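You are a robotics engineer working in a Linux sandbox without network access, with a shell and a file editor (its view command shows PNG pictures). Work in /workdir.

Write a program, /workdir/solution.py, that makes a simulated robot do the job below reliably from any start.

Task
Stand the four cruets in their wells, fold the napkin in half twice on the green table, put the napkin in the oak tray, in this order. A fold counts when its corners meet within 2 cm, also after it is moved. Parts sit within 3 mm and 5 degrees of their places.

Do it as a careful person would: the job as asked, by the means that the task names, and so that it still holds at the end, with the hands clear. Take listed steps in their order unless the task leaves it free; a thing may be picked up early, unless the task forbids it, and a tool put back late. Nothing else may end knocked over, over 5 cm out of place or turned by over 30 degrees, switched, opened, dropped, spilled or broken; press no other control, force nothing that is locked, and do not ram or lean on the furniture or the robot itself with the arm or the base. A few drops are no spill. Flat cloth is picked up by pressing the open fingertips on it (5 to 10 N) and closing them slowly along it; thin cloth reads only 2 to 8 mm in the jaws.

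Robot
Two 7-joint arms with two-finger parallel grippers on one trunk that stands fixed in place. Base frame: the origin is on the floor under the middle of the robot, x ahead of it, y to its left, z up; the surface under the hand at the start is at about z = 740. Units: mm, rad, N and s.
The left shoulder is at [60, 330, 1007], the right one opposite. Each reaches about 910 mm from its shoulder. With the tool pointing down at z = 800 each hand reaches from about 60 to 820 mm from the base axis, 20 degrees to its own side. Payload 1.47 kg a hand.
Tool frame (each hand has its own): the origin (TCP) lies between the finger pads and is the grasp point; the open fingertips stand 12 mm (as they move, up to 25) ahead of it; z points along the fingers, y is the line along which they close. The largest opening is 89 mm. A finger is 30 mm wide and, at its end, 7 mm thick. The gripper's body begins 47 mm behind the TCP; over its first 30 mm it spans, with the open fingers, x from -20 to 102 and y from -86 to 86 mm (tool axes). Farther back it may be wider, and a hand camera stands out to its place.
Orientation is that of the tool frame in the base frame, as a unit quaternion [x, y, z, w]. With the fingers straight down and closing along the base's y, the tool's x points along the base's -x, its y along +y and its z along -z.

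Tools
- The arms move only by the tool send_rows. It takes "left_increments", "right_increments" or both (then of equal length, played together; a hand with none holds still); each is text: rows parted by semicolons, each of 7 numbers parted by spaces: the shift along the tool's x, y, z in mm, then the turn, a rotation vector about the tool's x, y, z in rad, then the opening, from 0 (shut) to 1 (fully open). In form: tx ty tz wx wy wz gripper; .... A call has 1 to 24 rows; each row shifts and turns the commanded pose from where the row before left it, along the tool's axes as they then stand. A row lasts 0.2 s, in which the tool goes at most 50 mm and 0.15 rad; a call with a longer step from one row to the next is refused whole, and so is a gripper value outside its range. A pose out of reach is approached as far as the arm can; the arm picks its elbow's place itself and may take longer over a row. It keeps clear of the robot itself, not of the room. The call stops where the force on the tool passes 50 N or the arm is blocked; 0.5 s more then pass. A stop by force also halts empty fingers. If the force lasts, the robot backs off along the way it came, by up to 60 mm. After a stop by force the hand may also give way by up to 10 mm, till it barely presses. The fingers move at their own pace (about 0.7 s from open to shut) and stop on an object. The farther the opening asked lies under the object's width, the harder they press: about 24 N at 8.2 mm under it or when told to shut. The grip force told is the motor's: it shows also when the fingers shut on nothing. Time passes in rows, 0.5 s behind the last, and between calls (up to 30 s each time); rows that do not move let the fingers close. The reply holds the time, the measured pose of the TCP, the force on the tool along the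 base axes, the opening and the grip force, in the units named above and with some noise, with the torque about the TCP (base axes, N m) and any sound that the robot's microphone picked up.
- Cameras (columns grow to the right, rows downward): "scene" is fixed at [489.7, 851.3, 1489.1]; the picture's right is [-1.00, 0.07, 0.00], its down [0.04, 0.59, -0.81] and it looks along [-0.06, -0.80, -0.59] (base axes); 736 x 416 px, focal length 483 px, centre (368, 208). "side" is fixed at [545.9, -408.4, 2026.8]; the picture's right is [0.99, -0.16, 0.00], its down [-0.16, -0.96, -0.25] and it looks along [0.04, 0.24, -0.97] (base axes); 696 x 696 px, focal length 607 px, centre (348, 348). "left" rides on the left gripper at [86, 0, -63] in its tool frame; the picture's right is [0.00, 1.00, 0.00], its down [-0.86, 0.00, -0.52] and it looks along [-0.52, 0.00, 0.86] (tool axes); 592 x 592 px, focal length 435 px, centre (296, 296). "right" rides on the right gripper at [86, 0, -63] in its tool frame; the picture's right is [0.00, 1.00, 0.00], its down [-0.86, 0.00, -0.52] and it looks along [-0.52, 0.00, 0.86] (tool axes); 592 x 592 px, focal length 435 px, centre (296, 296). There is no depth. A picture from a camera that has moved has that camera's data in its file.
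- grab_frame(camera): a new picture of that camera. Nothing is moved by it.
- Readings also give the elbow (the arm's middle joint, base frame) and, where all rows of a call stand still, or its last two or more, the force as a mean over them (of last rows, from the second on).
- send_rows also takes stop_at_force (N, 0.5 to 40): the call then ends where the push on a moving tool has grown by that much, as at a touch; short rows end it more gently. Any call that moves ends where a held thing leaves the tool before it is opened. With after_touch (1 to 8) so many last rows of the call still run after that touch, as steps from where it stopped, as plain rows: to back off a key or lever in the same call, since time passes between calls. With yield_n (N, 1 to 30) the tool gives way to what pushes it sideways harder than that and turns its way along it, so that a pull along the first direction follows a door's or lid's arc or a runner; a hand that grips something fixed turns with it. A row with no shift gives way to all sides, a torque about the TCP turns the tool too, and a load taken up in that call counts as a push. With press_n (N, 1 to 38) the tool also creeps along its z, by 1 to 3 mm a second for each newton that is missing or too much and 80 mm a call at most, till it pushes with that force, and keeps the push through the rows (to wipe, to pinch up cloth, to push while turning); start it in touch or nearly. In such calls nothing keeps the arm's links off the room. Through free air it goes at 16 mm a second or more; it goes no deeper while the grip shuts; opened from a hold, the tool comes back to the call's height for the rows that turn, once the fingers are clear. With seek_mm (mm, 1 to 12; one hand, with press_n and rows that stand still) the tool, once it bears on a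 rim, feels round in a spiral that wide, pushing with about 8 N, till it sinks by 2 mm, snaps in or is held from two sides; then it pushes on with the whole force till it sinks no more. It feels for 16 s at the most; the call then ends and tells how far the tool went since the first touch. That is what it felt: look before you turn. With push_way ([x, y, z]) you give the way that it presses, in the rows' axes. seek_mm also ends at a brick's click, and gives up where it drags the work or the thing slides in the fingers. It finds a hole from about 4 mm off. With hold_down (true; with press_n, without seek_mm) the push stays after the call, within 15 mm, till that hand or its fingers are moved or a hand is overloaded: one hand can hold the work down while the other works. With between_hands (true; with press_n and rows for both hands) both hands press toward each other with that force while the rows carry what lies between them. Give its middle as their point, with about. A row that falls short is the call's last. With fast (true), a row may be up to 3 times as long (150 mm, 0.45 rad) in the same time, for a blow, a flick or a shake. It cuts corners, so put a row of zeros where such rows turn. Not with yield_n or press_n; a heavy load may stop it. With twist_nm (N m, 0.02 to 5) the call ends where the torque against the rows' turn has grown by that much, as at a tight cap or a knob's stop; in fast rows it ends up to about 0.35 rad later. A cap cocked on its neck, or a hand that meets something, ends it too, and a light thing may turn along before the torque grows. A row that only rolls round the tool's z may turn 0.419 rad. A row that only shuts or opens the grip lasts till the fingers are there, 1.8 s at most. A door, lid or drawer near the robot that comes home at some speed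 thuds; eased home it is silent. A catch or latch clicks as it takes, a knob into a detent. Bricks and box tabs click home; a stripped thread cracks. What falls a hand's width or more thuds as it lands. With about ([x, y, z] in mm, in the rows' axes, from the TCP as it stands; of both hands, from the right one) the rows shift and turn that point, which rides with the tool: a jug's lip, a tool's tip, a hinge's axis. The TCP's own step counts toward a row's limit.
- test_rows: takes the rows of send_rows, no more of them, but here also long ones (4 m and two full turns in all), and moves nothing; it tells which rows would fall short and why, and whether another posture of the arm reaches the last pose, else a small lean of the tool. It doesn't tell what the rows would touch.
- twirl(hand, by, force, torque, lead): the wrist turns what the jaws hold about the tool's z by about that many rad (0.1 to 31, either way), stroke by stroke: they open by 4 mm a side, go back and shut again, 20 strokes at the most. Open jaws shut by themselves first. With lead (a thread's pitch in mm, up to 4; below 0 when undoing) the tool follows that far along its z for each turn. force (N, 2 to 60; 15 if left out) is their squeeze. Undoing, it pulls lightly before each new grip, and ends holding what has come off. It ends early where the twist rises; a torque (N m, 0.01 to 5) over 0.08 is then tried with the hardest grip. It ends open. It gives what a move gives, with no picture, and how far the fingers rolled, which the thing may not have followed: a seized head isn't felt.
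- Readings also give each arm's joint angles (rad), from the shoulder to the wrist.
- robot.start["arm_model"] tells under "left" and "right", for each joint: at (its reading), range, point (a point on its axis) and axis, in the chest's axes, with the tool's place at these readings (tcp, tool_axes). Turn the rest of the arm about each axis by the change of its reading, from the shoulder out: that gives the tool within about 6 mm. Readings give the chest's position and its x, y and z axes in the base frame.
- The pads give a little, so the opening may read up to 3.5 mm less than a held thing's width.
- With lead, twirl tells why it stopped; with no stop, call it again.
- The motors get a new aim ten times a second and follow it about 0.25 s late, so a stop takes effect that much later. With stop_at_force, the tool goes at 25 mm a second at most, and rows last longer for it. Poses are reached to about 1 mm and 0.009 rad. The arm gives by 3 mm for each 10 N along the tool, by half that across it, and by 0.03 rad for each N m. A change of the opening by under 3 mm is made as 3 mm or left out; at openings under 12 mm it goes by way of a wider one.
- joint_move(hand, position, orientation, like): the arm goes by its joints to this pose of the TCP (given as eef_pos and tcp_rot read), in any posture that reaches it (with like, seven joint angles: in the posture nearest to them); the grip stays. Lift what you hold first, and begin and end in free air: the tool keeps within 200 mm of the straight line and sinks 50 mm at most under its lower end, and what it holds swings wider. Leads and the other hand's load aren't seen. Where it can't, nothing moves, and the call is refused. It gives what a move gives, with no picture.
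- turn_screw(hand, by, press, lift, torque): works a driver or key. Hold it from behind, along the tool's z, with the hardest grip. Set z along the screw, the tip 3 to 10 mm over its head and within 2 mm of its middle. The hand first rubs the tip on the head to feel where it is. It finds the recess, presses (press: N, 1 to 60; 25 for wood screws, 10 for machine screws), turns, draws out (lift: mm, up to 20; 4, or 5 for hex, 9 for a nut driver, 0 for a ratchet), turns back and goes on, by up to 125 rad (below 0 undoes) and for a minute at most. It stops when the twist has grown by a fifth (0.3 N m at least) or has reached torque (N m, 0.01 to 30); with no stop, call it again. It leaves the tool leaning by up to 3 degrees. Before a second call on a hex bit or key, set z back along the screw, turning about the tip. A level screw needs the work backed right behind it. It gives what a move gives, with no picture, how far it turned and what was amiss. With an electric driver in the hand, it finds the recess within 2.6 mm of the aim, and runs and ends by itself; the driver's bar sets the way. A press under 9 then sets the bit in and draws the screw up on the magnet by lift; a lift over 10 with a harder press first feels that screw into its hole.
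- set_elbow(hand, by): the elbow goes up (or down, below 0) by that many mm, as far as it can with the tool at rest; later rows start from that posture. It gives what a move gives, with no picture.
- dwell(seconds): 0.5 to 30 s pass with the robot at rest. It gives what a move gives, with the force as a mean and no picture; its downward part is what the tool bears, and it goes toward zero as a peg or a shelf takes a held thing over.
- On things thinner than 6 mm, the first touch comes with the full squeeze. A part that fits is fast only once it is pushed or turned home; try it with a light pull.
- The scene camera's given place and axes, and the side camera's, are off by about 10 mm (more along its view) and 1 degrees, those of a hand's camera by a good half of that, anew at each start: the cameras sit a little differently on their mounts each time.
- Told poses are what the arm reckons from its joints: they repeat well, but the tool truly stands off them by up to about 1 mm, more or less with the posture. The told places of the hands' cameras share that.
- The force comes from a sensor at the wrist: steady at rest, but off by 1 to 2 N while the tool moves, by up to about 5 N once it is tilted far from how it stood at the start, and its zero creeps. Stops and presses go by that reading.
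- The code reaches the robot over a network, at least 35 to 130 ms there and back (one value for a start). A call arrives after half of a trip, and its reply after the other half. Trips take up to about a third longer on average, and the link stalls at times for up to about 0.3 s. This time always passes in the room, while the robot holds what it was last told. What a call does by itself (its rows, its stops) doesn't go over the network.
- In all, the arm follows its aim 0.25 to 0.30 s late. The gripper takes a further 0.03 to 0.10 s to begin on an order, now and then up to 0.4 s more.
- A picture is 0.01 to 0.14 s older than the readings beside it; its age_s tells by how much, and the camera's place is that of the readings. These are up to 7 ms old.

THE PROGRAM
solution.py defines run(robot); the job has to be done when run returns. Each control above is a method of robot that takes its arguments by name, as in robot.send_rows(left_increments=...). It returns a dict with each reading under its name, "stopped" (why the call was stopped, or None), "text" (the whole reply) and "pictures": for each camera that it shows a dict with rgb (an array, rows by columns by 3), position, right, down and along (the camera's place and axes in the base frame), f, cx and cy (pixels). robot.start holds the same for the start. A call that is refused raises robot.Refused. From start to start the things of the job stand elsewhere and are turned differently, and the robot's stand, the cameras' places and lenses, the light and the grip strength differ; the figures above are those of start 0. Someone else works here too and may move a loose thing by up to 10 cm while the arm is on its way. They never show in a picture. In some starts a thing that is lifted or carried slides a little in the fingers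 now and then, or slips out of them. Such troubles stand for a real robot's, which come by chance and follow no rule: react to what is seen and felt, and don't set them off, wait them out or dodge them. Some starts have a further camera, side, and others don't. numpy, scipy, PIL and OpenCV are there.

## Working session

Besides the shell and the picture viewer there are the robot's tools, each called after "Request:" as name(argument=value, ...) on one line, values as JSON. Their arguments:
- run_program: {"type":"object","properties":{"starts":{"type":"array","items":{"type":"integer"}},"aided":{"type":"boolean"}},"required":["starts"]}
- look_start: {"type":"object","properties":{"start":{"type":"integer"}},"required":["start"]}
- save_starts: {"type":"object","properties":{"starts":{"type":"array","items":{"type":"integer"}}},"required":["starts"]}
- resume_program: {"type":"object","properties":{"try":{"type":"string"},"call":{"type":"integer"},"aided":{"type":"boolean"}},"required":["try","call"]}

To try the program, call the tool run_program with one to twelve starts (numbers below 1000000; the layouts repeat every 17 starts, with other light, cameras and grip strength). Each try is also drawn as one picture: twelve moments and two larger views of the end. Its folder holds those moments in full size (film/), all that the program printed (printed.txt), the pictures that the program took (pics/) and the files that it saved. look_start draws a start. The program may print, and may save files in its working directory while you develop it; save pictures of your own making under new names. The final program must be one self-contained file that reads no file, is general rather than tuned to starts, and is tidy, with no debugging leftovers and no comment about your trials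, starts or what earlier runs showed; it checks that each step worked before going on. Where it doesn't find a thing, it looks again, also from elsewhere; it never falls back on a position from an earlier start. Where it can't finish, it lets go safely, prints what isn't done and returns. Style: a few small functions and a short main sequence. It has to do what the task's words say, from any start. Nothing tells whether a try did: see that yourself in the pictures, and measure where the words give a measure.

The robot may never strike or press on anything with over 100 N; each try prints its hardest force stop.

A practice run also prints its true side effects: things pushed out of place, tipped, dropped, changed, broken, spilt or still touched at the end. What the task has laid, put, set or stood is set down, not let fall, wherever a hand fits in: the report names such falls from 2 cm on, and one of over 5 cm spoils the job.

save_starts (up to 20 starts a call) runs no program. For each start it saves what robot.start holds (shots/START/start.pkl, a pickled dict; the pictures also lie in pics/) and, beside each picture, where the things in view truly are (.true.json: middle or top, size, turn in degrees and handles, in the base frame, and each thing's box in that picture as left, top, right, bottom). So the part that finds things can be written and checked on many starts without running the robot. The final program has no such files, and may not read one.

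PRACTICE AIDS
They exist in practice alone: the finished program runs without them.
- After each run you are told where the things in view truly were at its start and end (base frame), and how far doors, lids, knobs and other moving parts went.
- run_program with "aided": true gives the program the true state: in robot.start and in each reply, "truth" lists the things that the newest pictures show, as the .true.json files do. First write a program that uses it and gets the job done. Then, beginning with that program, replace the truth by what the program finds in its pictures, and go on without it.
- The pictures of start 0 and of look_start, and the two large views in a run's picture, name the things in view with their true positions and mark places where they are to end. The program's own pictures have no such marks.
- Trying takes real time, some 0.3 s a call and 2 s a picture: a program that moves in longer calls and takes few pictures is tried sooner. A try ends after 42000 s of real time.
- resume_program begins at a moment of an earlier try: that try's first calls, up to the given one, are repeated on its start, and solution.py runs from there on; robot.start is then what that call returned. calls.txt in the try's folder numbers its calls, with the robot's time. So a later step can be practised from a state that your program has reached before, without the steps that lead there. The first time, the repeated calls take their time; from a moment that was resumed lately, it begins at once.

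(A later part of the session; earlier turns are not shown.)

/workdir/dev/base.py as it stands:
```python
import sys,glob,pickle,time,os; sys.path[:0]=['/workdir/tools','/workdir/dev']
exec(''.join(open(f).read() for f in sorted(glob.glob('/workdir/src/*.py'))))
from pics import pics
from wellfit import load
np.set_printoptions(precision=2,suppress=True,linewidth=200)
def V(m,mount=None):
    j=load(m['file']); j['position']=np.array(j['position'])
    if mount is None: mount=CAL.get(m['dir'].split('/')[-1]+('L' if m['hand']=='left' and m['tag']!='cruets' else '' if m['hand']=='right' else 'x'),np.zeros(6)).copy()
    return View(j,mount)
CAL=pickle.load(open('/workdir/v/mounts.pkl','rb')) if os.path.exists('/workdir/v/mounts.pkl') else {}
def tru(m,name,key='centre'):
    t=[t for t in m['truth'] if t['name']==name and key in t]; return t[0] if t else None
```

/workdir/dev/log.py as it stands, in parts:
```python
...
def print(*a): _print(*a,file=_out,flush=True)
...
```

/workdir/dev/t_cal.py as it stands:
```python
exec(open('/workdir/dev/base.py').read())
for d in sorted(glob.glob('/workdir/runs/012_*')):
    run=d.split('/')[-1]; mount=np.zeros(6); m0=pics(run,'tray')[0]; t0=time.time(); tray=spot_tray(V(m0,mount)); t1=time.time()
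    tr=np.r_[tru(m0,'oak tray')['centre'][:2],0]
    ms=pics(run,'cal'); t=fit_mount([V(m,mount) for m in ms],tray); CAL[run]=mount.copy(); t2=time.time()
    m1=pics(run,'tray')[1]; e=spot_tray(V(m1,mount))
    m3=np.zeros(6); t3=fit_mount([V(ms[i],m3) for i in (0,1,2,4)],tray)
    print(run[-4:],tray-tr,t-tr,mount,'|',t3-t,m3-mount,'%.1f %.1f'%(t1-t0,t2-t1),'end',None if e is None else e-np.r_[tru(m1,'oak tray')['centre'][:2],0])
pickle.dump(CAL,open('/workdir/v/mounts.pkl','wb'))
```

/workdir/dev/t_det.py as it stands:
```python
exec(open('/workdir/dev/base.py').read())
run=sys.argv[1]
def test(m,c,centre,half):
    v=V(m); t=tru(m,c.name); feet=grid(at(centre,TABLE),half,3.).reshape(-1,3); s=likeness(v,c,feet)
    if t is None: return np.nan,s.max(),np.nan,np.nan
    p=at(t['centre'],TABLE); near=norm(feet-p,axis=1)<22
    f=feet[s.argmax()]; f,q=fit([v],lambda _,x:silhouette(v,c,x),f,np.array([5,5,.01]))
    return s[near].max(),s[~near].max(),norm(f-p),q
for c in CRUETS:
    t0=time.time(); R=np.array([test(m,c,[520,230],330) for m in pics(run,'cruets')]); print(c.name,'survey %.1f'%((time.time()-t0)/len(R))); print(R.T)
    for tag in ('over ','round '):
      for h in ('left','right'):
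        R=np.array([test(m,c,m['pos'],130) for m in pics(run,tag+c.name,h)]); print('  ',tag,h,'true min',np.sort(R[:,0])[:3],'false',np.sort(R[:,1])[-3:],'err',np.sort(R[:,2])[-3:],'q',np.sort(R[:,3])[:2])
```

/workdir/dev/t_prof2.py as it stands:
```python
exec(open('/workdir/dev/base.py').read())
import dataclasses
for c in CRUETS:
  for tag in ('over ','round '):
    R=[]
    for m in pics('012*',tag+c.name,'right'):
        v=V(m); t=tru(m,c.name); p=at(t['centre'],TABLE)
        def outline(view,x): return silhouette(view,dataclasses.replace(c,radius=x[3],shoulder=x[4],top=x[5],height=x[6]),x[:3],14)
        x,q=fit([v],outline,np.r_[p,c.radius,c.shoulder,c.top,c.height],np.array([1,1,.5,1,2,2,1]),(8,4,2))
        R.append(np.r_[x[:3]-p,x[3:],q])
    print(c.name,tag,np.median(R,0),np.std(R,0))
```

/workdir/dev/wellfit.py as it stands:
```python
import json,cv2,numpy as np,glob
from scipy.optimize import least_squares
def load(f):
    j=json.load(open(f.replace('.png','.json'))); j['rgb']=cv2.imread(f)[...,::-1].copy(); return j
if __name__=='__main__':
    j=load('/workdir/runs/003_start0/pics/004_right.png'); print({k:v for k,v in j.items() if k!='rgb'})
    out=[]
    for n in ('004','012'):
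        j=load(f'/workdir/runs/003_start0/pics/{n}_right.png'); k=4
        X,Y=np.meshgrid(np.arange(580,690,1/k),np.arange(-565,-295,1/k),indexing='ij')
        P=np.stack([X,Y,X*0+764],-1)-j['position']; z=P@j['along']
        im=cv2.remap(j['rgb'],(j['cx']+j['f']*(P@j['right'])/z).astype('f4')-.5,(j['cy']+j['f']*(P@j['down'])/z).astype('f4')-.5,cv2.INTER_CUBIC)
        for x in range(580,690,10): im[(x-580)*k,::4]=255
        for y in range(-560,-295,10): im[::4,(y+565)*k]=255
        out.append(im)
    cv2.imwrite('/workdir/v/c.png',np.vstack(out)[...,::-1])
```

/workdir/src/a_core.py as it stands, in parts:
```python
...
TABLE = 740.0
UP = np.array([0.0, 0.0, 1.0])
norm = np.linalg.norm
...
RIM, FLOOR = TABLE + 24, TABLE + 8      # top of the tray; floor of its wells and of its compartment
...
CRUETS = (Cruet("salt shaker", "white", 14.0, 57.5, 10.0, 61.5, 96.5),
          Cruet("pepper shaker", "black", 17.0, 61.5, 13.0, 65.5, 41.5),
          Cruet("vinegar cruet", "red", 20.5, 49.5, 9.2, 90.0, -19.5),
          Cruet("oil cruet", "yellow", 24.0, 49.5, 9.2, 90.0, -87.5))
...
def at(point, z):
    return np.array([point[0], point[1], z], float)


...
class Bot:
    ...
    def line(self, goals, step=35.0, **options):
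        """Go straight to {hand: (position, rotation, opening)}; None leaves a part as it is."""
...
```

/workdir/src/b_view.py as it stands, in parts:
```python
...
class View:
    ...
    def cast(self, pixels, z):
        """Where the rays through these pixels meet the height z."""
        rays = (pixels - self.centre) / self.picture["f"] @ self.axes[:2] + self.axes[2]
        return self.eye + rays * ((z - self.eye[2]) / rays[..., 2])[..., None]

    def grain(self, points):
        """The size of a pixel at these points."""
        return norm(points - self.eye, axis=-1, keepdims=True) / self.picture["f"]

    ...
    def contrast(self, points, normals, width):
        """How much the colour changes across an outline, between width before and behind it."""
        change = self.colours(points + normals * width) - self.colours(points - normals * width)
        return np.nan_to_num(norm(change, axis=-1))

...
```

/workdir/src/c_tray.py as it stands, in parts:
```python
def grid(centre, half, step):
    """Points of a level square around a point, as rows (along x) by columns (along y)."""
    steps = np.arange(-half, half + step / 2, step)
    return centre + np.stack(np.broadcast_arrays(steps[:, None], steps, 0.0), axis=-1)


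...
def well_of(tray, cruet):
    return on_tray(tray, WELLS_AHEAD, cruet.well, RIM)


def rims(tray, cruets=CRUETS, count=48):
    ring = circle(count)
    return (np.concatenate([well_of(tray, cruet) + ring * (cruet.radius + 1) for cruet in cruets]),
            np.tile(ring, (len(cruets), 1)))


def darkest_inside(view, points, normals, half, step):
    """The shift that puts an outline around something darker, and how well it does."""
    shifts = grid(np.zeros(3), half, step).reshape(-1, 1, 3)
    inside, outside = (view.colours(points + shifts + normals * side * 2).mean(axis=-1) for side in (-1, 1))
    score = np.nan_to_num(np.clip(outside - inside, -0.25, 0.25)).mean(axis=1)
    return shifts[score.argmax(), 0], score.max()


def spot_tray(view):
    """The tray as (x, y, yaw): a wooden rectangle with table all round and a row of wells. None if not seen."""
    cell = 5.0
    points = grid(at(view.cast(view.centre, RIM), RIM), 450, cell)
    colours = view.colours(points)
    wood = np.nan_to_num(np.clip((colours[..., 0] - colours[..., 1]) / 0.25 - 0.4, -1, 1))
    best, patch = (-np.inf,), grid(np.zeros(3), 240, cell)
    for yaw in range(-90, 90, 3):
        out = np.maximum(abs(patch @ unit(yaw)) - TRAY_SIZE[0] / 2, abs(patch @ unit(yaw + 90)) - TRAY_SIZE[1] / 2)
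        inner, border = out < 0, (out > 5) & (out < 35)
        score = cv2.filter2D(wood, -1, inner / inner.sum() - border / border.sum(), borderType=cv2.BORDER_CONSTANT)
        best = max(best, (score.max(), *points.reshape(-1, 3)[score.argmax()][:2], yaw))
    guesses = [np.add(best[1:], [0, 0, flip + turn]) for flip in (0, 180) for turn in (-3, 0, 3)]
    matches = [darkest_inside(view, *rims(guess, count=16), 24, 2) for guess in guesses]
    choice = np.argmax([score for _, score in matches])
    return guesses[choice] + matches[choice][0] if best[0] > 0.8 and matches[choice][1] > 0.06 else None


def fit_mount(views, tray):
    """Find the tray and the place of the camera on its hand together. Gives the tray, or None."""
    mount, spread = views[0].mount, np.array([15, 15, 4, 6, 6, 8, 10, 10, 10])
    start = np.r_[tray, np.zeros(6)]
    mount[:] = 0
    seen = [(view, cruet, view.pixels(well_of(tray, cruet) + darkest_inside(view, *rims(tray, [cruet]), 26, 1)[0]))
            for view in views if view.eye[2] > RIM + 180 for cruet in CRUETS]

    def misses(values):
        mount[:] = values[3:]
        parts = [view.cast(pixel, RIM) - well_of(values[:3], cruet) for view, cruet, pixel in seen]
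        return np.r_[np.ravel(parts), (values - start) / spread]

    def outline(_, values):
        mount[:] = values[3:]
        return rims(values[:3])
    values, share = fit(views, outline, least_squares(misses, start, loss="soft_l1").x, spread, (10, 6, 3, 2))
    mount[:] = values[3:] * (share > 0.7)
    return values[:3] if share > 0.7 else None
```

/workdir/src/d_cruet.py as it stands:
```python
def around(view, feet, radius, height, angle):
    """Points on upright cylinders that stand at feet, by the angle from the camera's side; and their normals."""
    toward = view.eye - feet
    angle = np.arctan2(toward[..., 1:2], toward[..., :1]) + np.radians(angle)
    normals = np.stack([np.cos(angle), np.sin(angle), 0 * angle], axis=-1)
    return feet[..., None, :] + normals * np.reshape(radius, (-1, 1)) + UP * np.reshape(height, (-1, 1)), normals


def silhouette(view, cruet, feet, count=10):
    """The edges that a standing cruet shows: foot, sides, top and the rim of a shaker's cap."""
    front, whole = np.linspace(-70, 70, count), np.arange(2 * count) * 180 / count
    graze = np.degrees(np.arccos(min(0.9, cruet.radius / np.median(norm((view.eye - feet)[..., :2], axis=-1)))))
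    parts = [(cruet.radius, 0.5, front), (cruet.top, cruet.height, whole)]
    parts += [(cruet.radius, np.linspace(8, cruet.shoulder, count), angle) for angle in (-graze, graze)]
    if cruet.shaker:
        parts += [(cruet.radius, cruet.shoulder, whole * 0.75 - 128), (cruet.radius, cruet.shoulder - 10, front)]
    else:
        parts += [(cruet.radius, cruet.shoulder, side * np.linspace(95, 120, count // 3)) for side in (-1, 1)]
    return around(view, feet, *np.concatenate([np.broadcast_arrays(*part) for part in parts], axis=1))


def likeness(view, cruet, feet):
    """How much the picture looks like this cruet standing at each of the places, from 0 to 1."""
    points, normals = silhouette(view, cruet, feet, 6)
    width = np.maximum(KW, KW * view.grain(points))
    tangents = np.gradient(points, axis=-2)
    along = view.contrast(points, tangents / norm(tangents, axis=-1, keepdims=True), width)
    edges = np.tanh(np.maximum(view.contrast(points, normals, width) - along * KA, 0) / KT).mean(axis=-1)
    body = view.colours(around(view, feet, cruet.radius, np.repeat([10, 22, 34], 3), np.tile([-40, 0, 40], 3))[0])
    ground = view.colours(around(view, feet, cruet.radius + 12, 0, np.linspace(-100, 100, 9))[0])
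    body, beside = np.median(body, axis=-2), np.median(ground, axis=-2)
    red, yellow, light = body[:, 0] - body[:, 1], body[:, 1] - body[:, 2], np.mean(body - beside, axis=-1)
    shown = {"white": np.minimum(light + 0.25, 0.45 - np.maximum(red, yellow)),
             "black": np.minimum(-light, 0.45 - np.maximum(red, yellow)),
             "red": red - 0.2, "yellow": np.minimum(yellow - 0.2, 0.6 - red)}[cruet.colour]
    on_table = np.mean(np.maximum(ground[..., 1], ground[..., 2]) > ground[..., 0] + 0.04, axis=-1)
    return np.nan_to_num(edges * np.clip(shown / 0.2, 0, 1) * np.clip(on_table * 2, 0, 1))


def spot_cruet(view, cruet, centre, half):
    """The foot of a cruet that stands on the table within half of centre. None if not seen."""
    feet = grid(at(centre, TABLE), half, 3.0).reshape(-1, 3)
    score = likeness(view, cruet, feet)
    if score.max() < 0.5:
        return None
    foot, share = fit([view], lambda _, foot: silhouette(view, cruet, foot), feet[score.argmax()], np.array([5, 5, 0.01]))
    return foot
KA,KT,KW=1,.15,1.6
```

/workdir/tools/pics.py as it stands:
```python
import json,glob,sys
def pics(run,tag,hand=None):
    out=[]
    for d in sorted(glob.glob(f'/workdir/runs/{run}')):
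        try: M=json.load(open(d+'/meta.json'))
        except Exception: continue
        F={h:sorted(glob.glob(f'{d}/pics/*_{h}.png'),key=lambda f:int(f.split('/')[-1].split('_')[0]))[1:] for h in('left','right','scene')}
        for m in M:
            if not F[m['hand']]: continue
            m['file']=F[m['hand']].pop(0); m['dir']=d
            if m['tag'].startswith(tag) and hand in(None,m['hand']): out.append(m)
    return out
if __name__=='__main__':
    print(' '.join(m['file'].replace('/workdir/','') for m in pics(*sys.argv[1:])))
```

View /workdir/v/a.png

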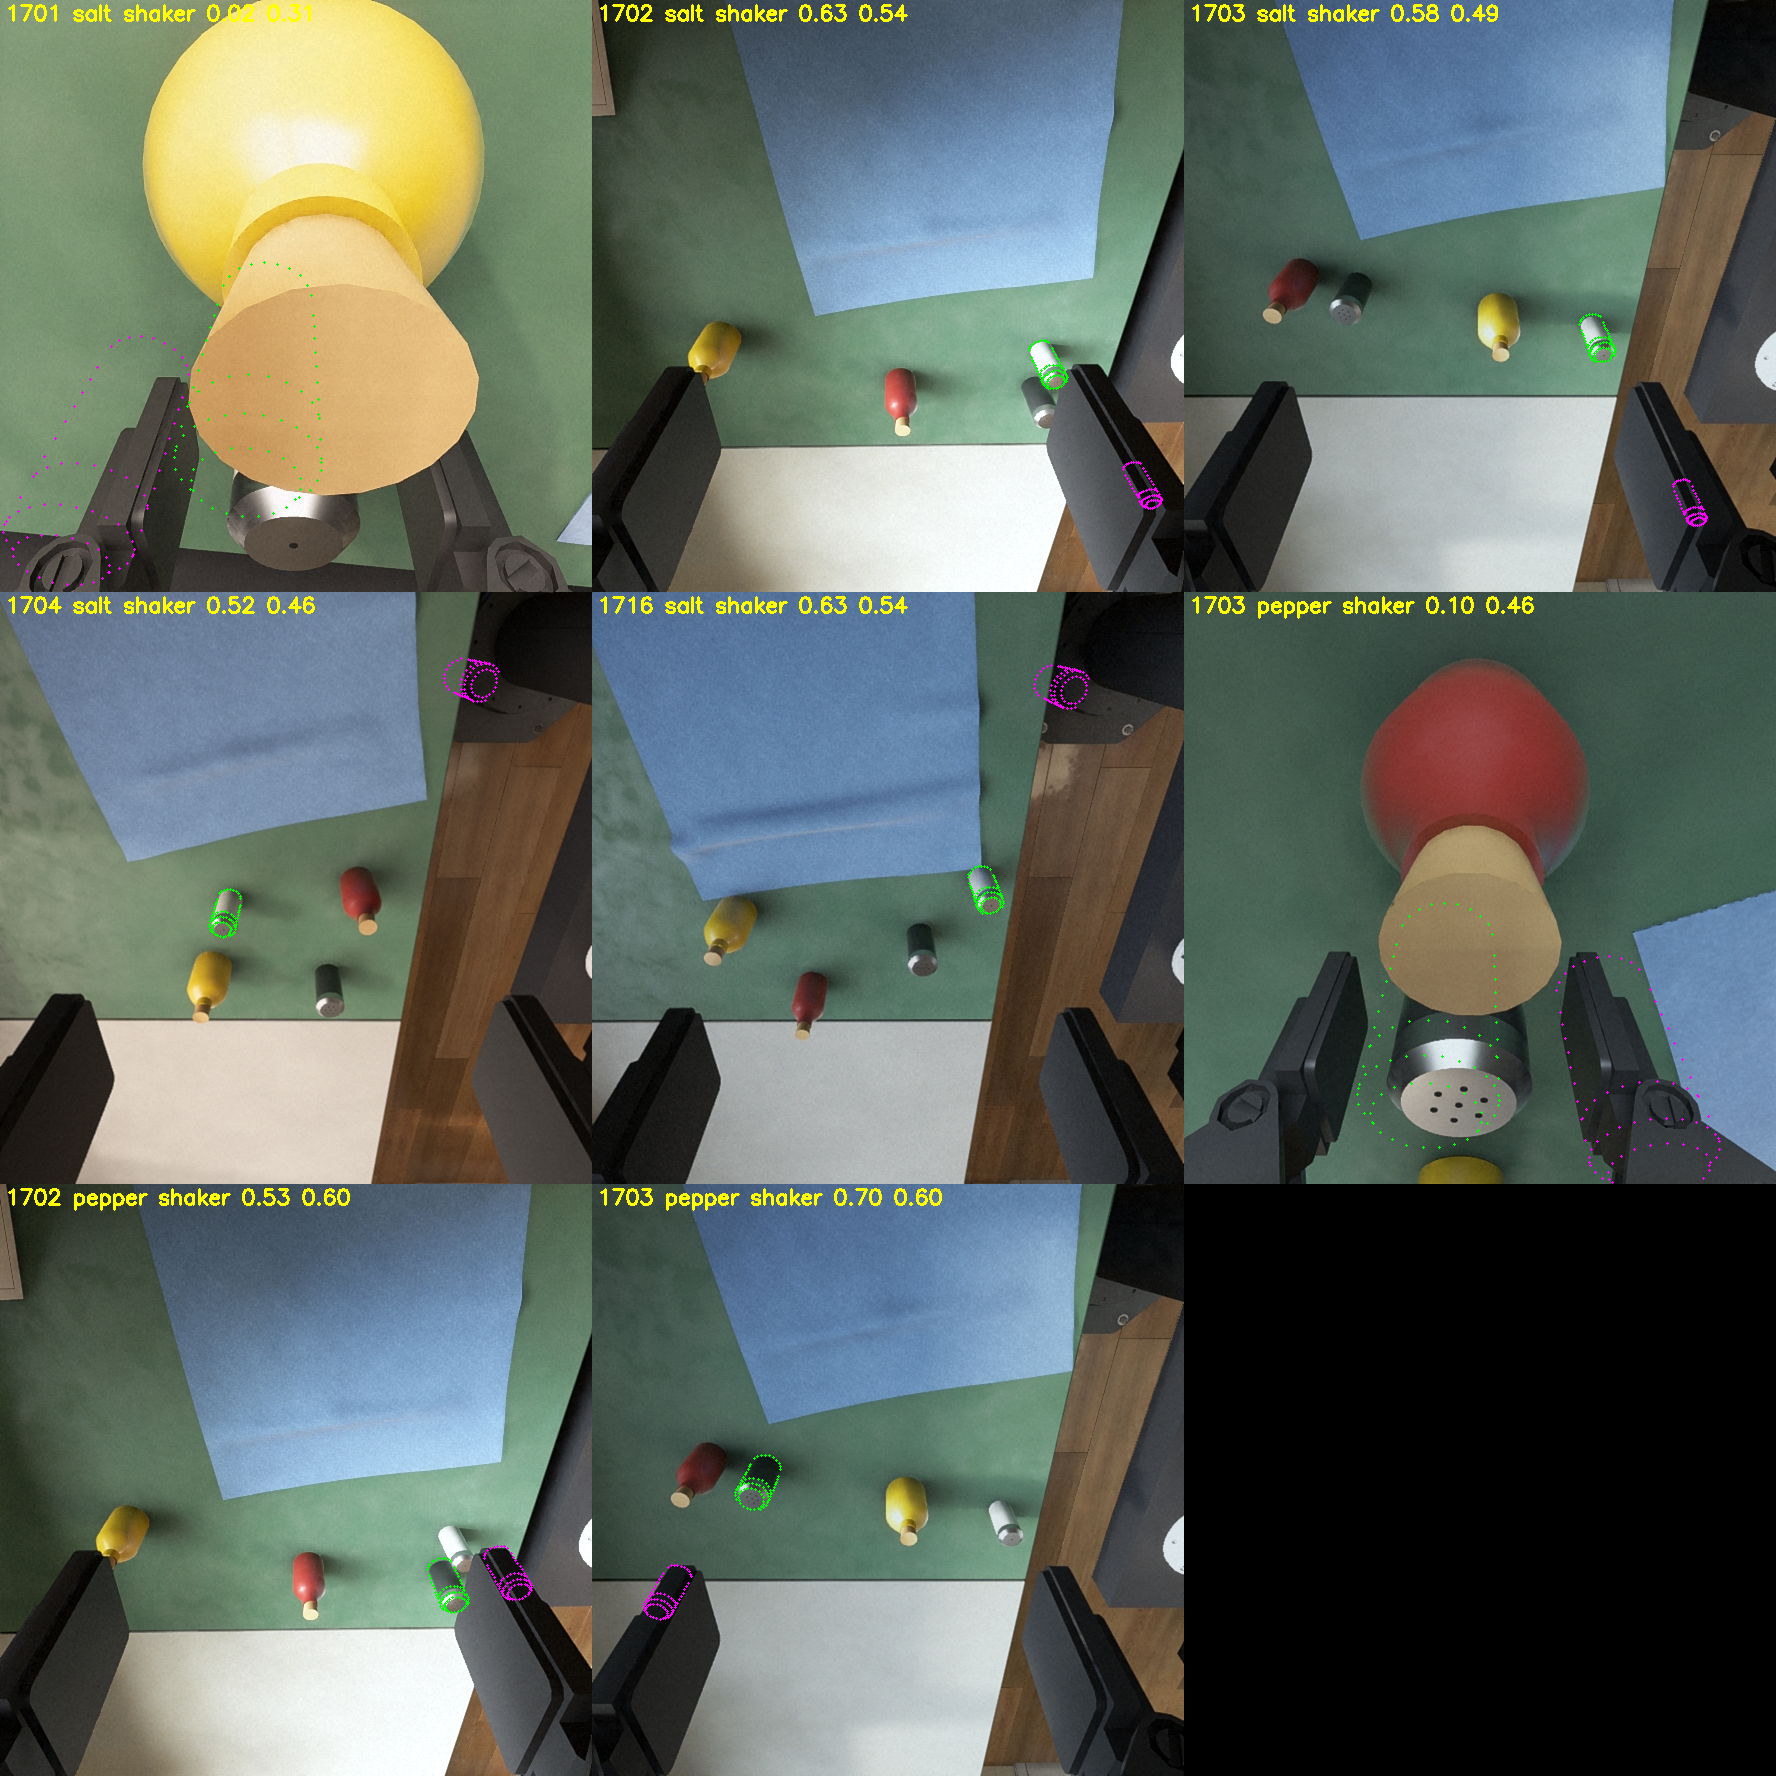

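```bash
cd /workdir; python - <<'E'
s=open('src/c_tray.py').read()
s=s[:s.index('def fit_mount')]+'''def calibrate(views, sightings, outline, guess):
    """Fit the values of an outline and the camera's place on its hand together; None if they do not fit.

    sightings are (view, point as that view shows it, function of the values that gives the point)."""
    mount, count = views[0].mount, len(guess)
    start, spread = np.r_[guess, mount], np.r_[np.full(count, 15), 6, 6, 9, 8, 8, 8]
    pixels = [view.pixels(point) for view, point, _ in sightings]

    def misses(values):
        mount[:] = values[count:]
        parts = [view.cast(pixel, point[2]) - where(values) for (view, point, where), pixel in zip(sightings, pixels)]
        return np.r_[np.ravel(parts) / 2, (values - start) / spread]

    def mounted(view, values):
        mount[:] = values[count:]
        return outline(view, values)
    values, share = fit(views, mounted, least_squares(misses, start, loss="soft_l1").x, spread, (10, 6, 3, 2))
    mount[:] = (values if share > 0.65 else start)[count:]
    return values[:count] if share > 0.65 else None


def fit_tray(views, tray):
    """The tray's exact place from several views of its empty wells; this also calibrates the camera."""
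    sightings = [(view, well_of(tray, cruet) + darkest_inside(view, *rims(tray, [cruet]), 28, 1)[0],
                  lambda values, cruet=cruet: well_of(values, cruet))
                 for view in views if view.eye[2] > RIM + 180 for cruet in CRUETS]
    return calibrate(views, sightings, lambda _, values: rims(values), tray)


def fit_well(view, tray, cruet):
    """The tray, shifted so that this cruet's well lies where the view shows it. None if it is not near."""
    shift, darkness = darkest_inside(view, *rims(tray, [cruet]), 16, 1)
    tray, share = fit([view], lambda _, values: rims(values, [cruet], 90), tray + shift, np.array([3, 3, 0.001]))
    return tray if darkness > 0.08 and share > 0.6 else None
'''
s=s.replace('''def spot_tray(view):
    """The tray as (x, y, yaw): a wooden rectangle with table all round and a row of wells. None if not seen."""''','''def spot_tray(view, empty=CRUETS):
    """The tray as (x, y, yaw): a wooden rectangle with table all round and empty wells. None if not seen."""''').replace("*rims(guess, count=16)","*rims(guess, empty, 16)")
open('src/c_tray.py','w').write(s)
s=open('src/d_cruet.py').read()
s=s[:s.index('def likeness')]+'''def likeness(view, cruet, feet):
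    """How much the picture looks like this cruet standing at each of the places, from 0 to 1."""
    def colours(radius, height, angle):
        return view.colours(around(view, feet, radius, height, angle)[0])
    points, normals = silhouette(view, cruet, feet, 6)
    width, tangents = 1.6 * np.maximum(1, view.grain(points)), np.gradient(points, axis=-2)
    across = view.contrast(points, normals, width)
    along = view.contrast(points, tangents / norm(tangents, axis=-1, keepdims=True), width)
    edges = np.tanh(np.maximum(across - along, 0) / 0.15).sum(axis=-1)
    edges /= np.maximum(np.sum(across > 0, axis=-1), 0.65 * across.shape[-1])

    body = np.median(colours(cruet.radius, np.repeat([10, 22, 34], 3), np.tile([-40, 0, 40], 3)), axis=-2)
    ground = colours(cruet.radius + 12, 0, np.linspace(-100, 100, 9))
    red, yellow = body[:, 0] - body[:, 1], body[:, 1] - body[:, 2]
    if cruet.shaker:
        light = np.mean(body - np.median(ground, axis=-2), axis=-1)
        glint = colours(cruet.radius - 2, cruet.height - 2, np.linspace(-90, 90, 13)).mean(axis=-1).max(axis=-1)
        colour = np.min([light + 0.25 if cruet.colour == "white" else -light, 0.45 - red, 0.45 - yellow,
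                         glint - np.median(view.image) + 0.3], axis=0)
    else:
        colour = red - 0.2 if cruet.colour == "red" else np.minimum(yellow - 0.2, 0.6 - red)
    return np.nan_to_num(edges * np.clip(colour / 0.2, 0, 1))


def spot_cruet(views, cruet, centre, half):
    """The foot of a cruet that stands within half of centre, at its height. None if it is not seen."""
    feet = grid(centre, half, 3.0).reshape(-1, 3)
    score = np.mean([likeness(view, cruet, feet) for view in views], axis=0)
    if score.max() < 0.52 - 0.05 * len(views):
        return None
    return fit(views, lambda view, foot: silhouette(view, cruet, foot), feet[score.argmax()], np.array([4, 4, 0.01]))[0]


def fit_cruets(views, centre):
    """Calibrate a camera on the cruets that all of its views show; tells whether that worked."""
    found = {cruet: [spot_cruet([view], cruet, centre, 330) for view in views] for cruet in CRUETS}
    found = [(cruet, feet) for cruet, feet in found.items()
             if all(foot is not None for foot in feet) and np.ptp(feet, axis=0).max() < 50]
    if len(found) < 2:
        return False
    sightings = [(view, foot, lambda values, i=i: at(values[2 * i:], TABLE))
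                 for i, (_, feet) in enumerate(found) for view, foot in zip(views, feet)]

    def outline(view, values):
        parts = [silhouette(view, cruet, at(values[2 * i:], TABLE)) for i, (cruet, _) in enumerate(found)]
        return np.concatenate(parts, axis=1)
    return calibrate(views, sightings, outline, np.ravel([np.mean(feet, axis=0)[:2] for _, feet in found])) is not None


def fit_held(view, cruet, foot, sunk=None):
    """The foot of a cruet in the fingers: sideways from where it is thought, or how far it has sunk in them."""
    def outline(view, values):
        return silhouette(view, cruet, values, 14)
    if sunk is None:
        return fit([view], outline, foot, np.array([3, 3, 0.01]), (12, 6, 3))[0]
    feet = foot - UP * np.arange(-3, sunk, 1.0)[:, None]
    points, normals = outline(view, feet)
    score = np.minimum(view.contrast(points, normals, 2 * view.grain(points)), 0.3).sum(axis=-1)
    return fit([view], outline, feet[score.argmax()], np.array([0.03, 0.3, 3]), (4, 3))[0]
'''
open('src/d_cruet.py','w').write(s)
E
cat > dev/t_hand.py <<'E'
exec(open('/workdir/dev/base.py').read())
E=[]
for d in sorted(glob.glob('/workdir/runs/012_*')):
    run=d.split('/')[-1]; line=[]
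    for c in CRUETS:
        h=pics(run,'held '+c.name,'right')[0]; a=pics(run,'above '+c.name)[0]; pl=pics(run,'placed '+c.name)[0]
        if a['gap']<5 or tru(a,c.name)['tilt']>4: continue
        f=fit_held(V(h),c,at(h['pos'],TABLE)); off=Rot.from_quat(h['rot']).inv().apply(f-h['pos'])
        v=V(a); f0=a['pos']+Rot.from_quat(a['rot']).apply(off); f2=fit_held(v,c,f0,20)
        tr=np.r_[tru(a,'oak tray')['centre'][:2],0]; t=fit_well(v,tr+[3,-4,0],c)
        tf=np.array(tru(a,c.name)['centre'])-UP*(c.height+.5)/2
        if t is None: line.append('NONE'); continue
        e=(well_of(t,c)-f2)-(well_of(tr,c)-tf); E.append(e)
        p=spot_cruet([V(pl)],c,at(well_of(tr,c),FLOOR),9)
        line.append('%s %s%s'%(c.name[:3],e.round(1),None if p is None else (p-well_of(t,c))[:2].round(0)))
    print(run[-4:],*line)
print(np.mean(E,0),np.std(E,0))
E
python dev/t_hand.py; python dev/t_det.py '012*' | grep -v '^ \[\|^\[\[' | cut -c1-100
```

```text
1700 sal [ 0.2  1.1 -0.3][ 1. -3.] vin [ 0.1  2.3 12. ][-0.  1.] oil [-0.8 -0.1 13.1][1. 1.]
1701 sal [0.5 3.8 9.4][-0. -2.] pep [0.4 1.7 0.3]None vin [ 0.5  1.4 -0.8][ 0. -3.] oil [0.1 1.5 0.9][ 0. -1.]
1702 sal [ 0.2  1.8 -0.5][-0. -2.] pep [0.9 1.6 0.6]None vin [ 0.   0.8 17.4][ 0. -0.]
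1703 sal [ 0.4  1.3 -0.5][-0. -2.] pep [ 0.4  1.7 -0.5]None vin [ 0.3  2.4 18.4][ 0. -2.] oil [ 0.2  0.5 18.7][ 0. -1.]
1704 sal [ 0.3  0.7 -0.1][ 1. -1.] pep [ 0.   1.1 -0.1]None vin [-0.5  1.3 -0.2][ 1. -1.] oil [ 0.3  0.5 -0.7][0. 0.]
1705 sal [-0.1  0.6  0.4][-0. -2.] pep [0.  1.1 1.5]None vin [ 0.2  0.3 15.4][-0. -2.] oil [ 0.1  0.1 17.7][2. 4.]
1706 sal [0.1 1.2 0.1][-0. -2.] pep [ 0.4  1.7 -0.2][-1. -7.] vin [ 0.5  1.8 -0.2][0. 1.] oil [ 0.7  1.  -0.8][-1. -2.]
1707 sal [0.7 1.5 0. ][ 0. -1.] pep [ 0.4  1.4 -0.1]None vin [ 0.3  1.4 17.2][ 0. -2.] oil [ 0.7  0.7 12.6][-0. -0.]
1709 pep [ 0.5  1.3 -0.5][-1. -1.] vin [ 0.4  1.3 13.2][ 0. -0.] oil [ 1.   2.  13.5][-0. -1.]
1710 sal [-0.2  1.6  0.9][-1. -3.] pep [-0.   1.8  0.2][-0. -1.] vin [-0.1  1.1 -1.3][-1. -3.] oil [-0.9  0.9 13.8][ 1. -1.]
1712 sal [ 1.1  1.  -1.1][ 0. -2.] pep [ 0.7  2.1 -0.3][  0. -10.] vin [0.5 1.8 0.4][ 0. -2.]
1716 sal [0.2 1.3 0.1][ 0. -0.] pep [-0.6  1.7  0.1][ 1. -1.] vin [0.3 2.2 1.2][ 1. -2.] oil [ 0.3  0.6 -0.3][ 0. -2.]
[0.25 1.34 4.33] [0.41 0.69 6.96]
salt shaker survey 1.2
   over  left true min [0.64 0.66 0.76] false [0.41 0.42 0.44] err [0.21 0.37 0.56] q [0.82 0.84]
   over  right true min [0.7  0.71 0.75] false [0.44 0.44 0.55] err [1.33 1.79 2.24] q [0.54 0.84]
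   round  left true min [0.63 0.63 0.65] false [0.45 0.46 0.47] err [0.65 0.74 0.82] q [0.68 0.7 ]
   round  right true min [0.07 0.65 0.68] false [0.47 0.48 0.52] err [ 1.94  2.19 59.19] q [0.1  0.4
pepper shaker survey 1.5
   over  left true min [0.69 0.7  0.75] false [0.38 0.42 0.49] err [0.85 0.88 1.43] q [0.79 0.79]
   over  right true min [0.62 0.69 0.7 ] false [0.38 0.4  0.47] err [1.48 1.62 1.88] q [0.69 0.8 ]
   round  left true min [0.25 0.69 0.69] false [0.5  0.51 0.52] err [ 1.02  1.53 56.4 ] q [0.3 0.6]
   round  right true min [0.65 0.68 0.71] false [0.46 0.47 0.47] err [1.81 1.89 1.94] q [0.56 0.62]
vinegar cruet survey 1.0
   over  left true min [0.58 0.62 0.73] false [0.29 0.31 0.31] err [0.52 0.94 1.2 ] q [0.8 0.8]
   over  right true min [0.72 0.73 0.76] false [0.28 0.38 0.39] err [1.15 1.2  2.55] q [0.88 0.95]
   round  left true min [0.71 0.73 0.74] false [0.57 0.62 0.63] err [0.89 1.05 1.09] q [0.54 0.57]
   round  right true min [0.76 0.76 0.77] false [0.55 0.6  0.64] err [1.31 1.48 2.95] q [0.55 0.57]
oil cruet survey 1.1
   over  left true min [0.58 0.73 0.74] false [0.31 0.31 0.37] err [0.54 0.54 0.62] q [0.95 0.95]
   over  right true min [0.75 0.76 0.76] false [0.37 0.4  0.42] err [1.06 1.49 2.6 ] q [0.75 0.91]
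   round  left true min [0.6  0.76 0.76] false [0.55 0.61 0.64] err [0.68 0.7  0.98] q [0.54 0.55]
   round  right true min [0.74 0.77 0.77] false [0.56 0.57 0.6 ] err [1.25 1.25 2.65] q [0.54 0.59]
```

```bash
cd /workdir; python - <<'E'
s=open('src/a_core.py').read()
s=s.replace('96.5)','97.0)').replace('65.5, 41.5)','65.5, 42.0)').replace('-19.5)','-19.0)').replace('-87.5)','-87.0)')
open('src/a_core.py','w').write(s)
s=open('src/d_cruet.py').read()
a=s.index('def likeness'); e=s.index('    body = np.median(colours(')
s=s[:a]+'''def outlined(view, cruet, feet):
    """The share of this cruet's edges that the picture shows, for each of the places."""
    points, normals = silhouette(view, cruet, feet, 6)
    width, tangents = 1.6 * np.maximum(1, view.grain(points)), np.gradient(points, axis=-2)
    across = view.contrast(points, normals, width)
    along = view.contrast(points, tangents / norm(tangents, axis=-1, keepdims=True), width)
    in_view = np.maximum(np.sum(across > 0, axis=-1), 0.8 * across.shape[-1])
    return np.tanh(np.maximum(across - along, 0) / 0.15).sum(axis=-1) / in_view


def likeness(view, cruet, feet):
    """How much the picture looks like this cruet standing at each of the places, from 0 to 1."""
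    def colours(radius, height, angle):
        return view.colours(around(view, feet, radius, height, angle)[0])
'''+s[e:]
s=s.replace("return np.nan_to_num(edges * np.clip(colour / 0.2, 0, 1))","return outlined(view, cruet, feet) * np.nan_to_num(np.clip(colour / 0.2, 0, 1))")
s=s[:s.index('def fit_held')]+'''def fit_foot(view, cruet, foot, spread):
    return fit([view], lambda _, values: silhouette(view, cruet, values, 14), foot, np.array(spread), (10, 5, 3))[0]


def fit_sunk(view, cruet, foot):
    """The foot of a held cruet that may have slid down in the fingers."""
    feet, front = foot - UP * np.arange(-3.0, 22)[:, None], np.linspace(-45, 45, 9)
    body = view.colours(around(view, foot, cruet.radius, 8, front)[0])
    inside, outside = (norm(view.colours(around(view, feet, cruet.radius + side, 2, front)[0]) - body, axis=-1)
                       for side in (-1.5, 1.5))
    score = outlined(view, cruet, feet) + np.mean(np.minimum(outside, 0.4) - np.minimum(inside, 0.4), axis=-1)
    return fit([view], lambda _, values: silhouette(view, cruet, values, 14), feet[score.argmax()],
               np.array([0.03, 0.03, 3]), (4, 3))[0]


def stands_in(view, cruet, well):
    """Whether the cruet's outline is where it is when it stands upright on the floor of its well."""
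    feet = grid(at(well, FLOOR), 14, 1.0).reshape(-1, 3)
    score = outlined(view, cruet, feet)
    return score.max() > 0.35 and norm((feet[score.argmax()] - well)[:2]) < 4.5
'''
s=s.replace("(cruet.radius, 0.5, front)","(cruet.radius, 2.0, front)")
open('src/d_cruet.py','w').write(s)
t=open('dev/t_hand.py').read()
t=t.replace("fit_held(V(h),c,at(h['pos'],TABLE))","fit_foot(V(h),c,at(h['pos'],TABLE),[3,3,.01])").replace("fit_held(v,c,f0,20)","fit_sunk(v,c,f0)")
t=t.replace("p=spot_cruet([V(pl)],c,at(well_of(tr,c),FLOOR),9)","feet=grid(at(well_of(t,c),FLOOR),14,1.).reshape(-1,3); s=outlined(V(pl),c,feet); p=feet[s.argmax()]").replace("line.append('%s %s%s'%(c.name[:3],e.round(1),","line.append('%s %s %.2f%s'%(c.name[:3],e.round(1),s.max(),")
open('dev/t_hand.py','w').write(t)
E
sed -i 's/t=fit_mount(/t=fit_tray(/; s/t3=fit_mount(/t3=fit_tray(/' dev/t_cal.py; python dev/t_cal.py | cut -c1-100; python dev/t_hand.py; python dev/t_prof2.py
```

```text
1700 [-10.27  10.65   0.  ] [-0.48  0.09  0.19] [ 2.02  4.31 -1.41  8.62 -9.93  5.02] | [-0.09 -0.25
1701 [ 0.1  -0.04  0.  ] [ 0.49  0.46 -0.11] [ 0.76 -3.39  0.25  5.89  3.41 -0.05] | [-0.06  0.15 -0
1702 [-6.51 -2.64  0.  ] [-0.01 -0.11 -0.04] [ 5.9   0.29 -3.7  -4.19  0.27  1.55] | [-0.03 -0.13  0
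1703 [-1.52  1.93  0.  ] [ 0.41 -0.34  0.11] [ 3.77  4.4   4.09 -9.72  1.71 -3.59] | [-0.21  0.11 -0
1704 [-5.3   4.58  0.  ] [0.72 0.01 0.15] [ 5.65  3.97  2.91  2.65 -4.03  9.26] | [ 0.06  0.25 -0.19
1705 [1.53 0.06 0.  ] [ 0.47  0.9  -0.19] [ 0.8   1.32 -5.52 -2.36  4.36 -0.05] | [-0.03  0.05 -0.08
1706 [10.13  2.94  0.  ] [ 0.63 -0.41  0.03] [-7.05 -0.75  1.19 10.    1.7   6.22] | [ 0.17  0.48 -0
1707 [-0.93  6.01  0.  ] [ 0.09  0.43 -0.08] [ 0.3   2.2  -1.51  5.05  4.52 -4.3 ] | [ 0.12  0.29 -0
1709 [-3.86  1.48  0.  ] [ 0.68  0.1  -0.01] [  1.18   0.17 -13.73   6.21  -3.13   2.96] | [ 0.08  0
1710 [-1.2  -4.99  0.  ] [ 0.94  1.19 -0.1 ] [ 0.23 -0.59 -2.56 -6.68 -0.91 -1.  ] | [ 0.03  0.22 -0
1712 [-5.41 -6.59  0.  ] [ 0.33  1.18 -0.22] [ 8.95 -4.71 -1.92  0.29  4.83  0.86] | [ 0.1  -0.17  0
1716 [ 5.27 -3.71  0.  ] [ 0.6  -1.86  0.07] [-2.21  0.18 -1.35 -1.24  4.05  3.89] | [-0.08 -0.12  0
1700 sal [ 0.2  0.7 -0.1] 0.86[ 1. -3.] vin [-0.3  1.1  0.5] 0.76[2. 5.] oil [-0.9 -0.6 -2.1] 0.81[2. 1.]
1701 sal [0.4 2.7 0.4] 0.80[ 1. -2.] pep [ 0.5  0.6 -0.1] 0.77[ 1. -1.] vin [0.5 1.  0.8] 0.77[ 0. -4.] oil [-0.2  0.4  1.1] 0.82[-1. -1.]
1702 sal [0.3 1.9 0. ] 0.87[ 0. -3.] pep [ 0.9 -0.   0.1] 0.84[ 1. -2.] vin [ 0.1 -0.4 -0.1] 0.76[ 0. -1.]
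1703 sal [ 0.4  0.7 -0.5] 0.82[-1. -1.] pep [ 0.4  0.5 -1. ] 0.86[-1. -2.] vin [ 0.1  1.3 -2.7] 0.84[ 1. -2.] oil [0.4 0.6 0.7] 0.82[ 1. -1.]
1704 sal [0.3 1.5 0.8] 0.82[ 1. -2.] pep [ 0.   0.4 -0.2] 0.81[ 0. -2.] vin [-0.7 -0.  -1.7] 0.76[ 2. -1.] oil [0.2 0.  0.7] 0.78[1. 0.]
1705 sal [-0.   0.7  0.8] 0.86[ 1. -2.] pep [ 0.  -0.5  0.8] 0.85[ 1. -3.] vin [ 0.1 -0.2 -0. ] 0.72[-1. -3.] oil [0.1 0.3 1.9] 0.80[3. 3.]
1706 sal [0.2 0.2 0.6] 0.80[-1. -3.] pep [0.5 2.6 1.9] 0.79[ 0. -3.] vin [ 0.4  0.5 -1.7] 0.66[ 0. -1.] oil [0.7 0.3 0.2] 0.84[-2. -2.]
1707 sal [0.7 1.7 0.5] 0.81[ 0. -3.] pep [ 0.4  0.6 -0.3] 0.82[3. 1.] vin [0.3 0.9 0.9] 0.73[ 2. -2.] oil [0.6 0.  0.6] 0.80[-1. -1.]
1709 pep [ 0.5  1.3 -0.1] 0.74[ 0. -3.] vin [0.4 0.1 1.1] 0.76[ 0. -2.] oil [ 0.9  1.  -0.8] 0.80[ 1. -2.]
1710 sal [-0.2  0.5  0.5] 0.82[ 1. -3.] pep [-0.1  0.6 -0.3] 0.85[ 1. -2.] vin [-0.1 -0.1 -1. ] 0.78[ 0. -2.] oil [-1.  -0.  -1.8] 0.82[ 2. -2.]
1712 sal [ 1.   0.5 -1.1] 0.83[ 1. -3.] pep [ 0.8  2.  -0. ] 0.84[ 0. -3.] vin [0.6 0.8 1. ] 0.76[ 1. -3.]
1716 sal [0.2 1.1 0.2] 0.80[1. 0.] pep [-0.5  0.5 -0. ] 0.77[ 2. -1.] vin [-0.1 -0.2 -0.4] 0.74[ 1. -3.] oil [ 0.5 -0.2 -2.5] 0.82[ 2. -1.]
[ 0.22  0.62 -0.06] [0.44 0.75 1.05]
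salt shaker over  [ 0.22 -0.    0.01 14.05 57.64  9.91 62.05  0.85] [0.66 0.49 0.05 0.1  0.78 0.7  1.23 0.08]
salt shaker round  [-0.07  0.1   0.07 13.97 58.02  9.87 62.16  0.87] [0.69 0.59 0.1  0.06 0.53 0.07 0.24 0.17]
pepper shaker over  [-0.05 -0.33  0.06 17.02 61.81 12.91 66.08  0.81] [0.72 0.57 0.05 0.13 0.93 0.19 0.96 0.03]
pepper shaker round  [-0.06 -0.25  0.13 16.93 61.84 12.93 66.08  0.81] [0.62 0.55 0.12 0.17 0.59 0.24 0.43 0.05]
vinegar cruet over  [ 0.42 -0.24  0.05 20.72 48.8   9.11 90.32  0.96] [0.73 0.55 0.04 0.14 0.54 0.06 0.41 0.02]
vinegar cruet round  [ 0.19  0.02 -0.01 20.36 49.76  9.2  90.    0.63] [0.75 0.62 0.07 0.07 0.59 0.   0.   0.01]
oil cruet over  [ 0.42 -0.13  0.02 24.25 49.    9.07 90.31  0.98] [0.74 0.6  0.04 0.09 0.3  0.08 0.46 0.02]
oil cruet round  [ 0.35  0.4  -0.04 24.02 49.81  9.2  90.    0.62] [0.75 0.73 0.07 0.11 0.35 0.07 0.31 0.01]
```

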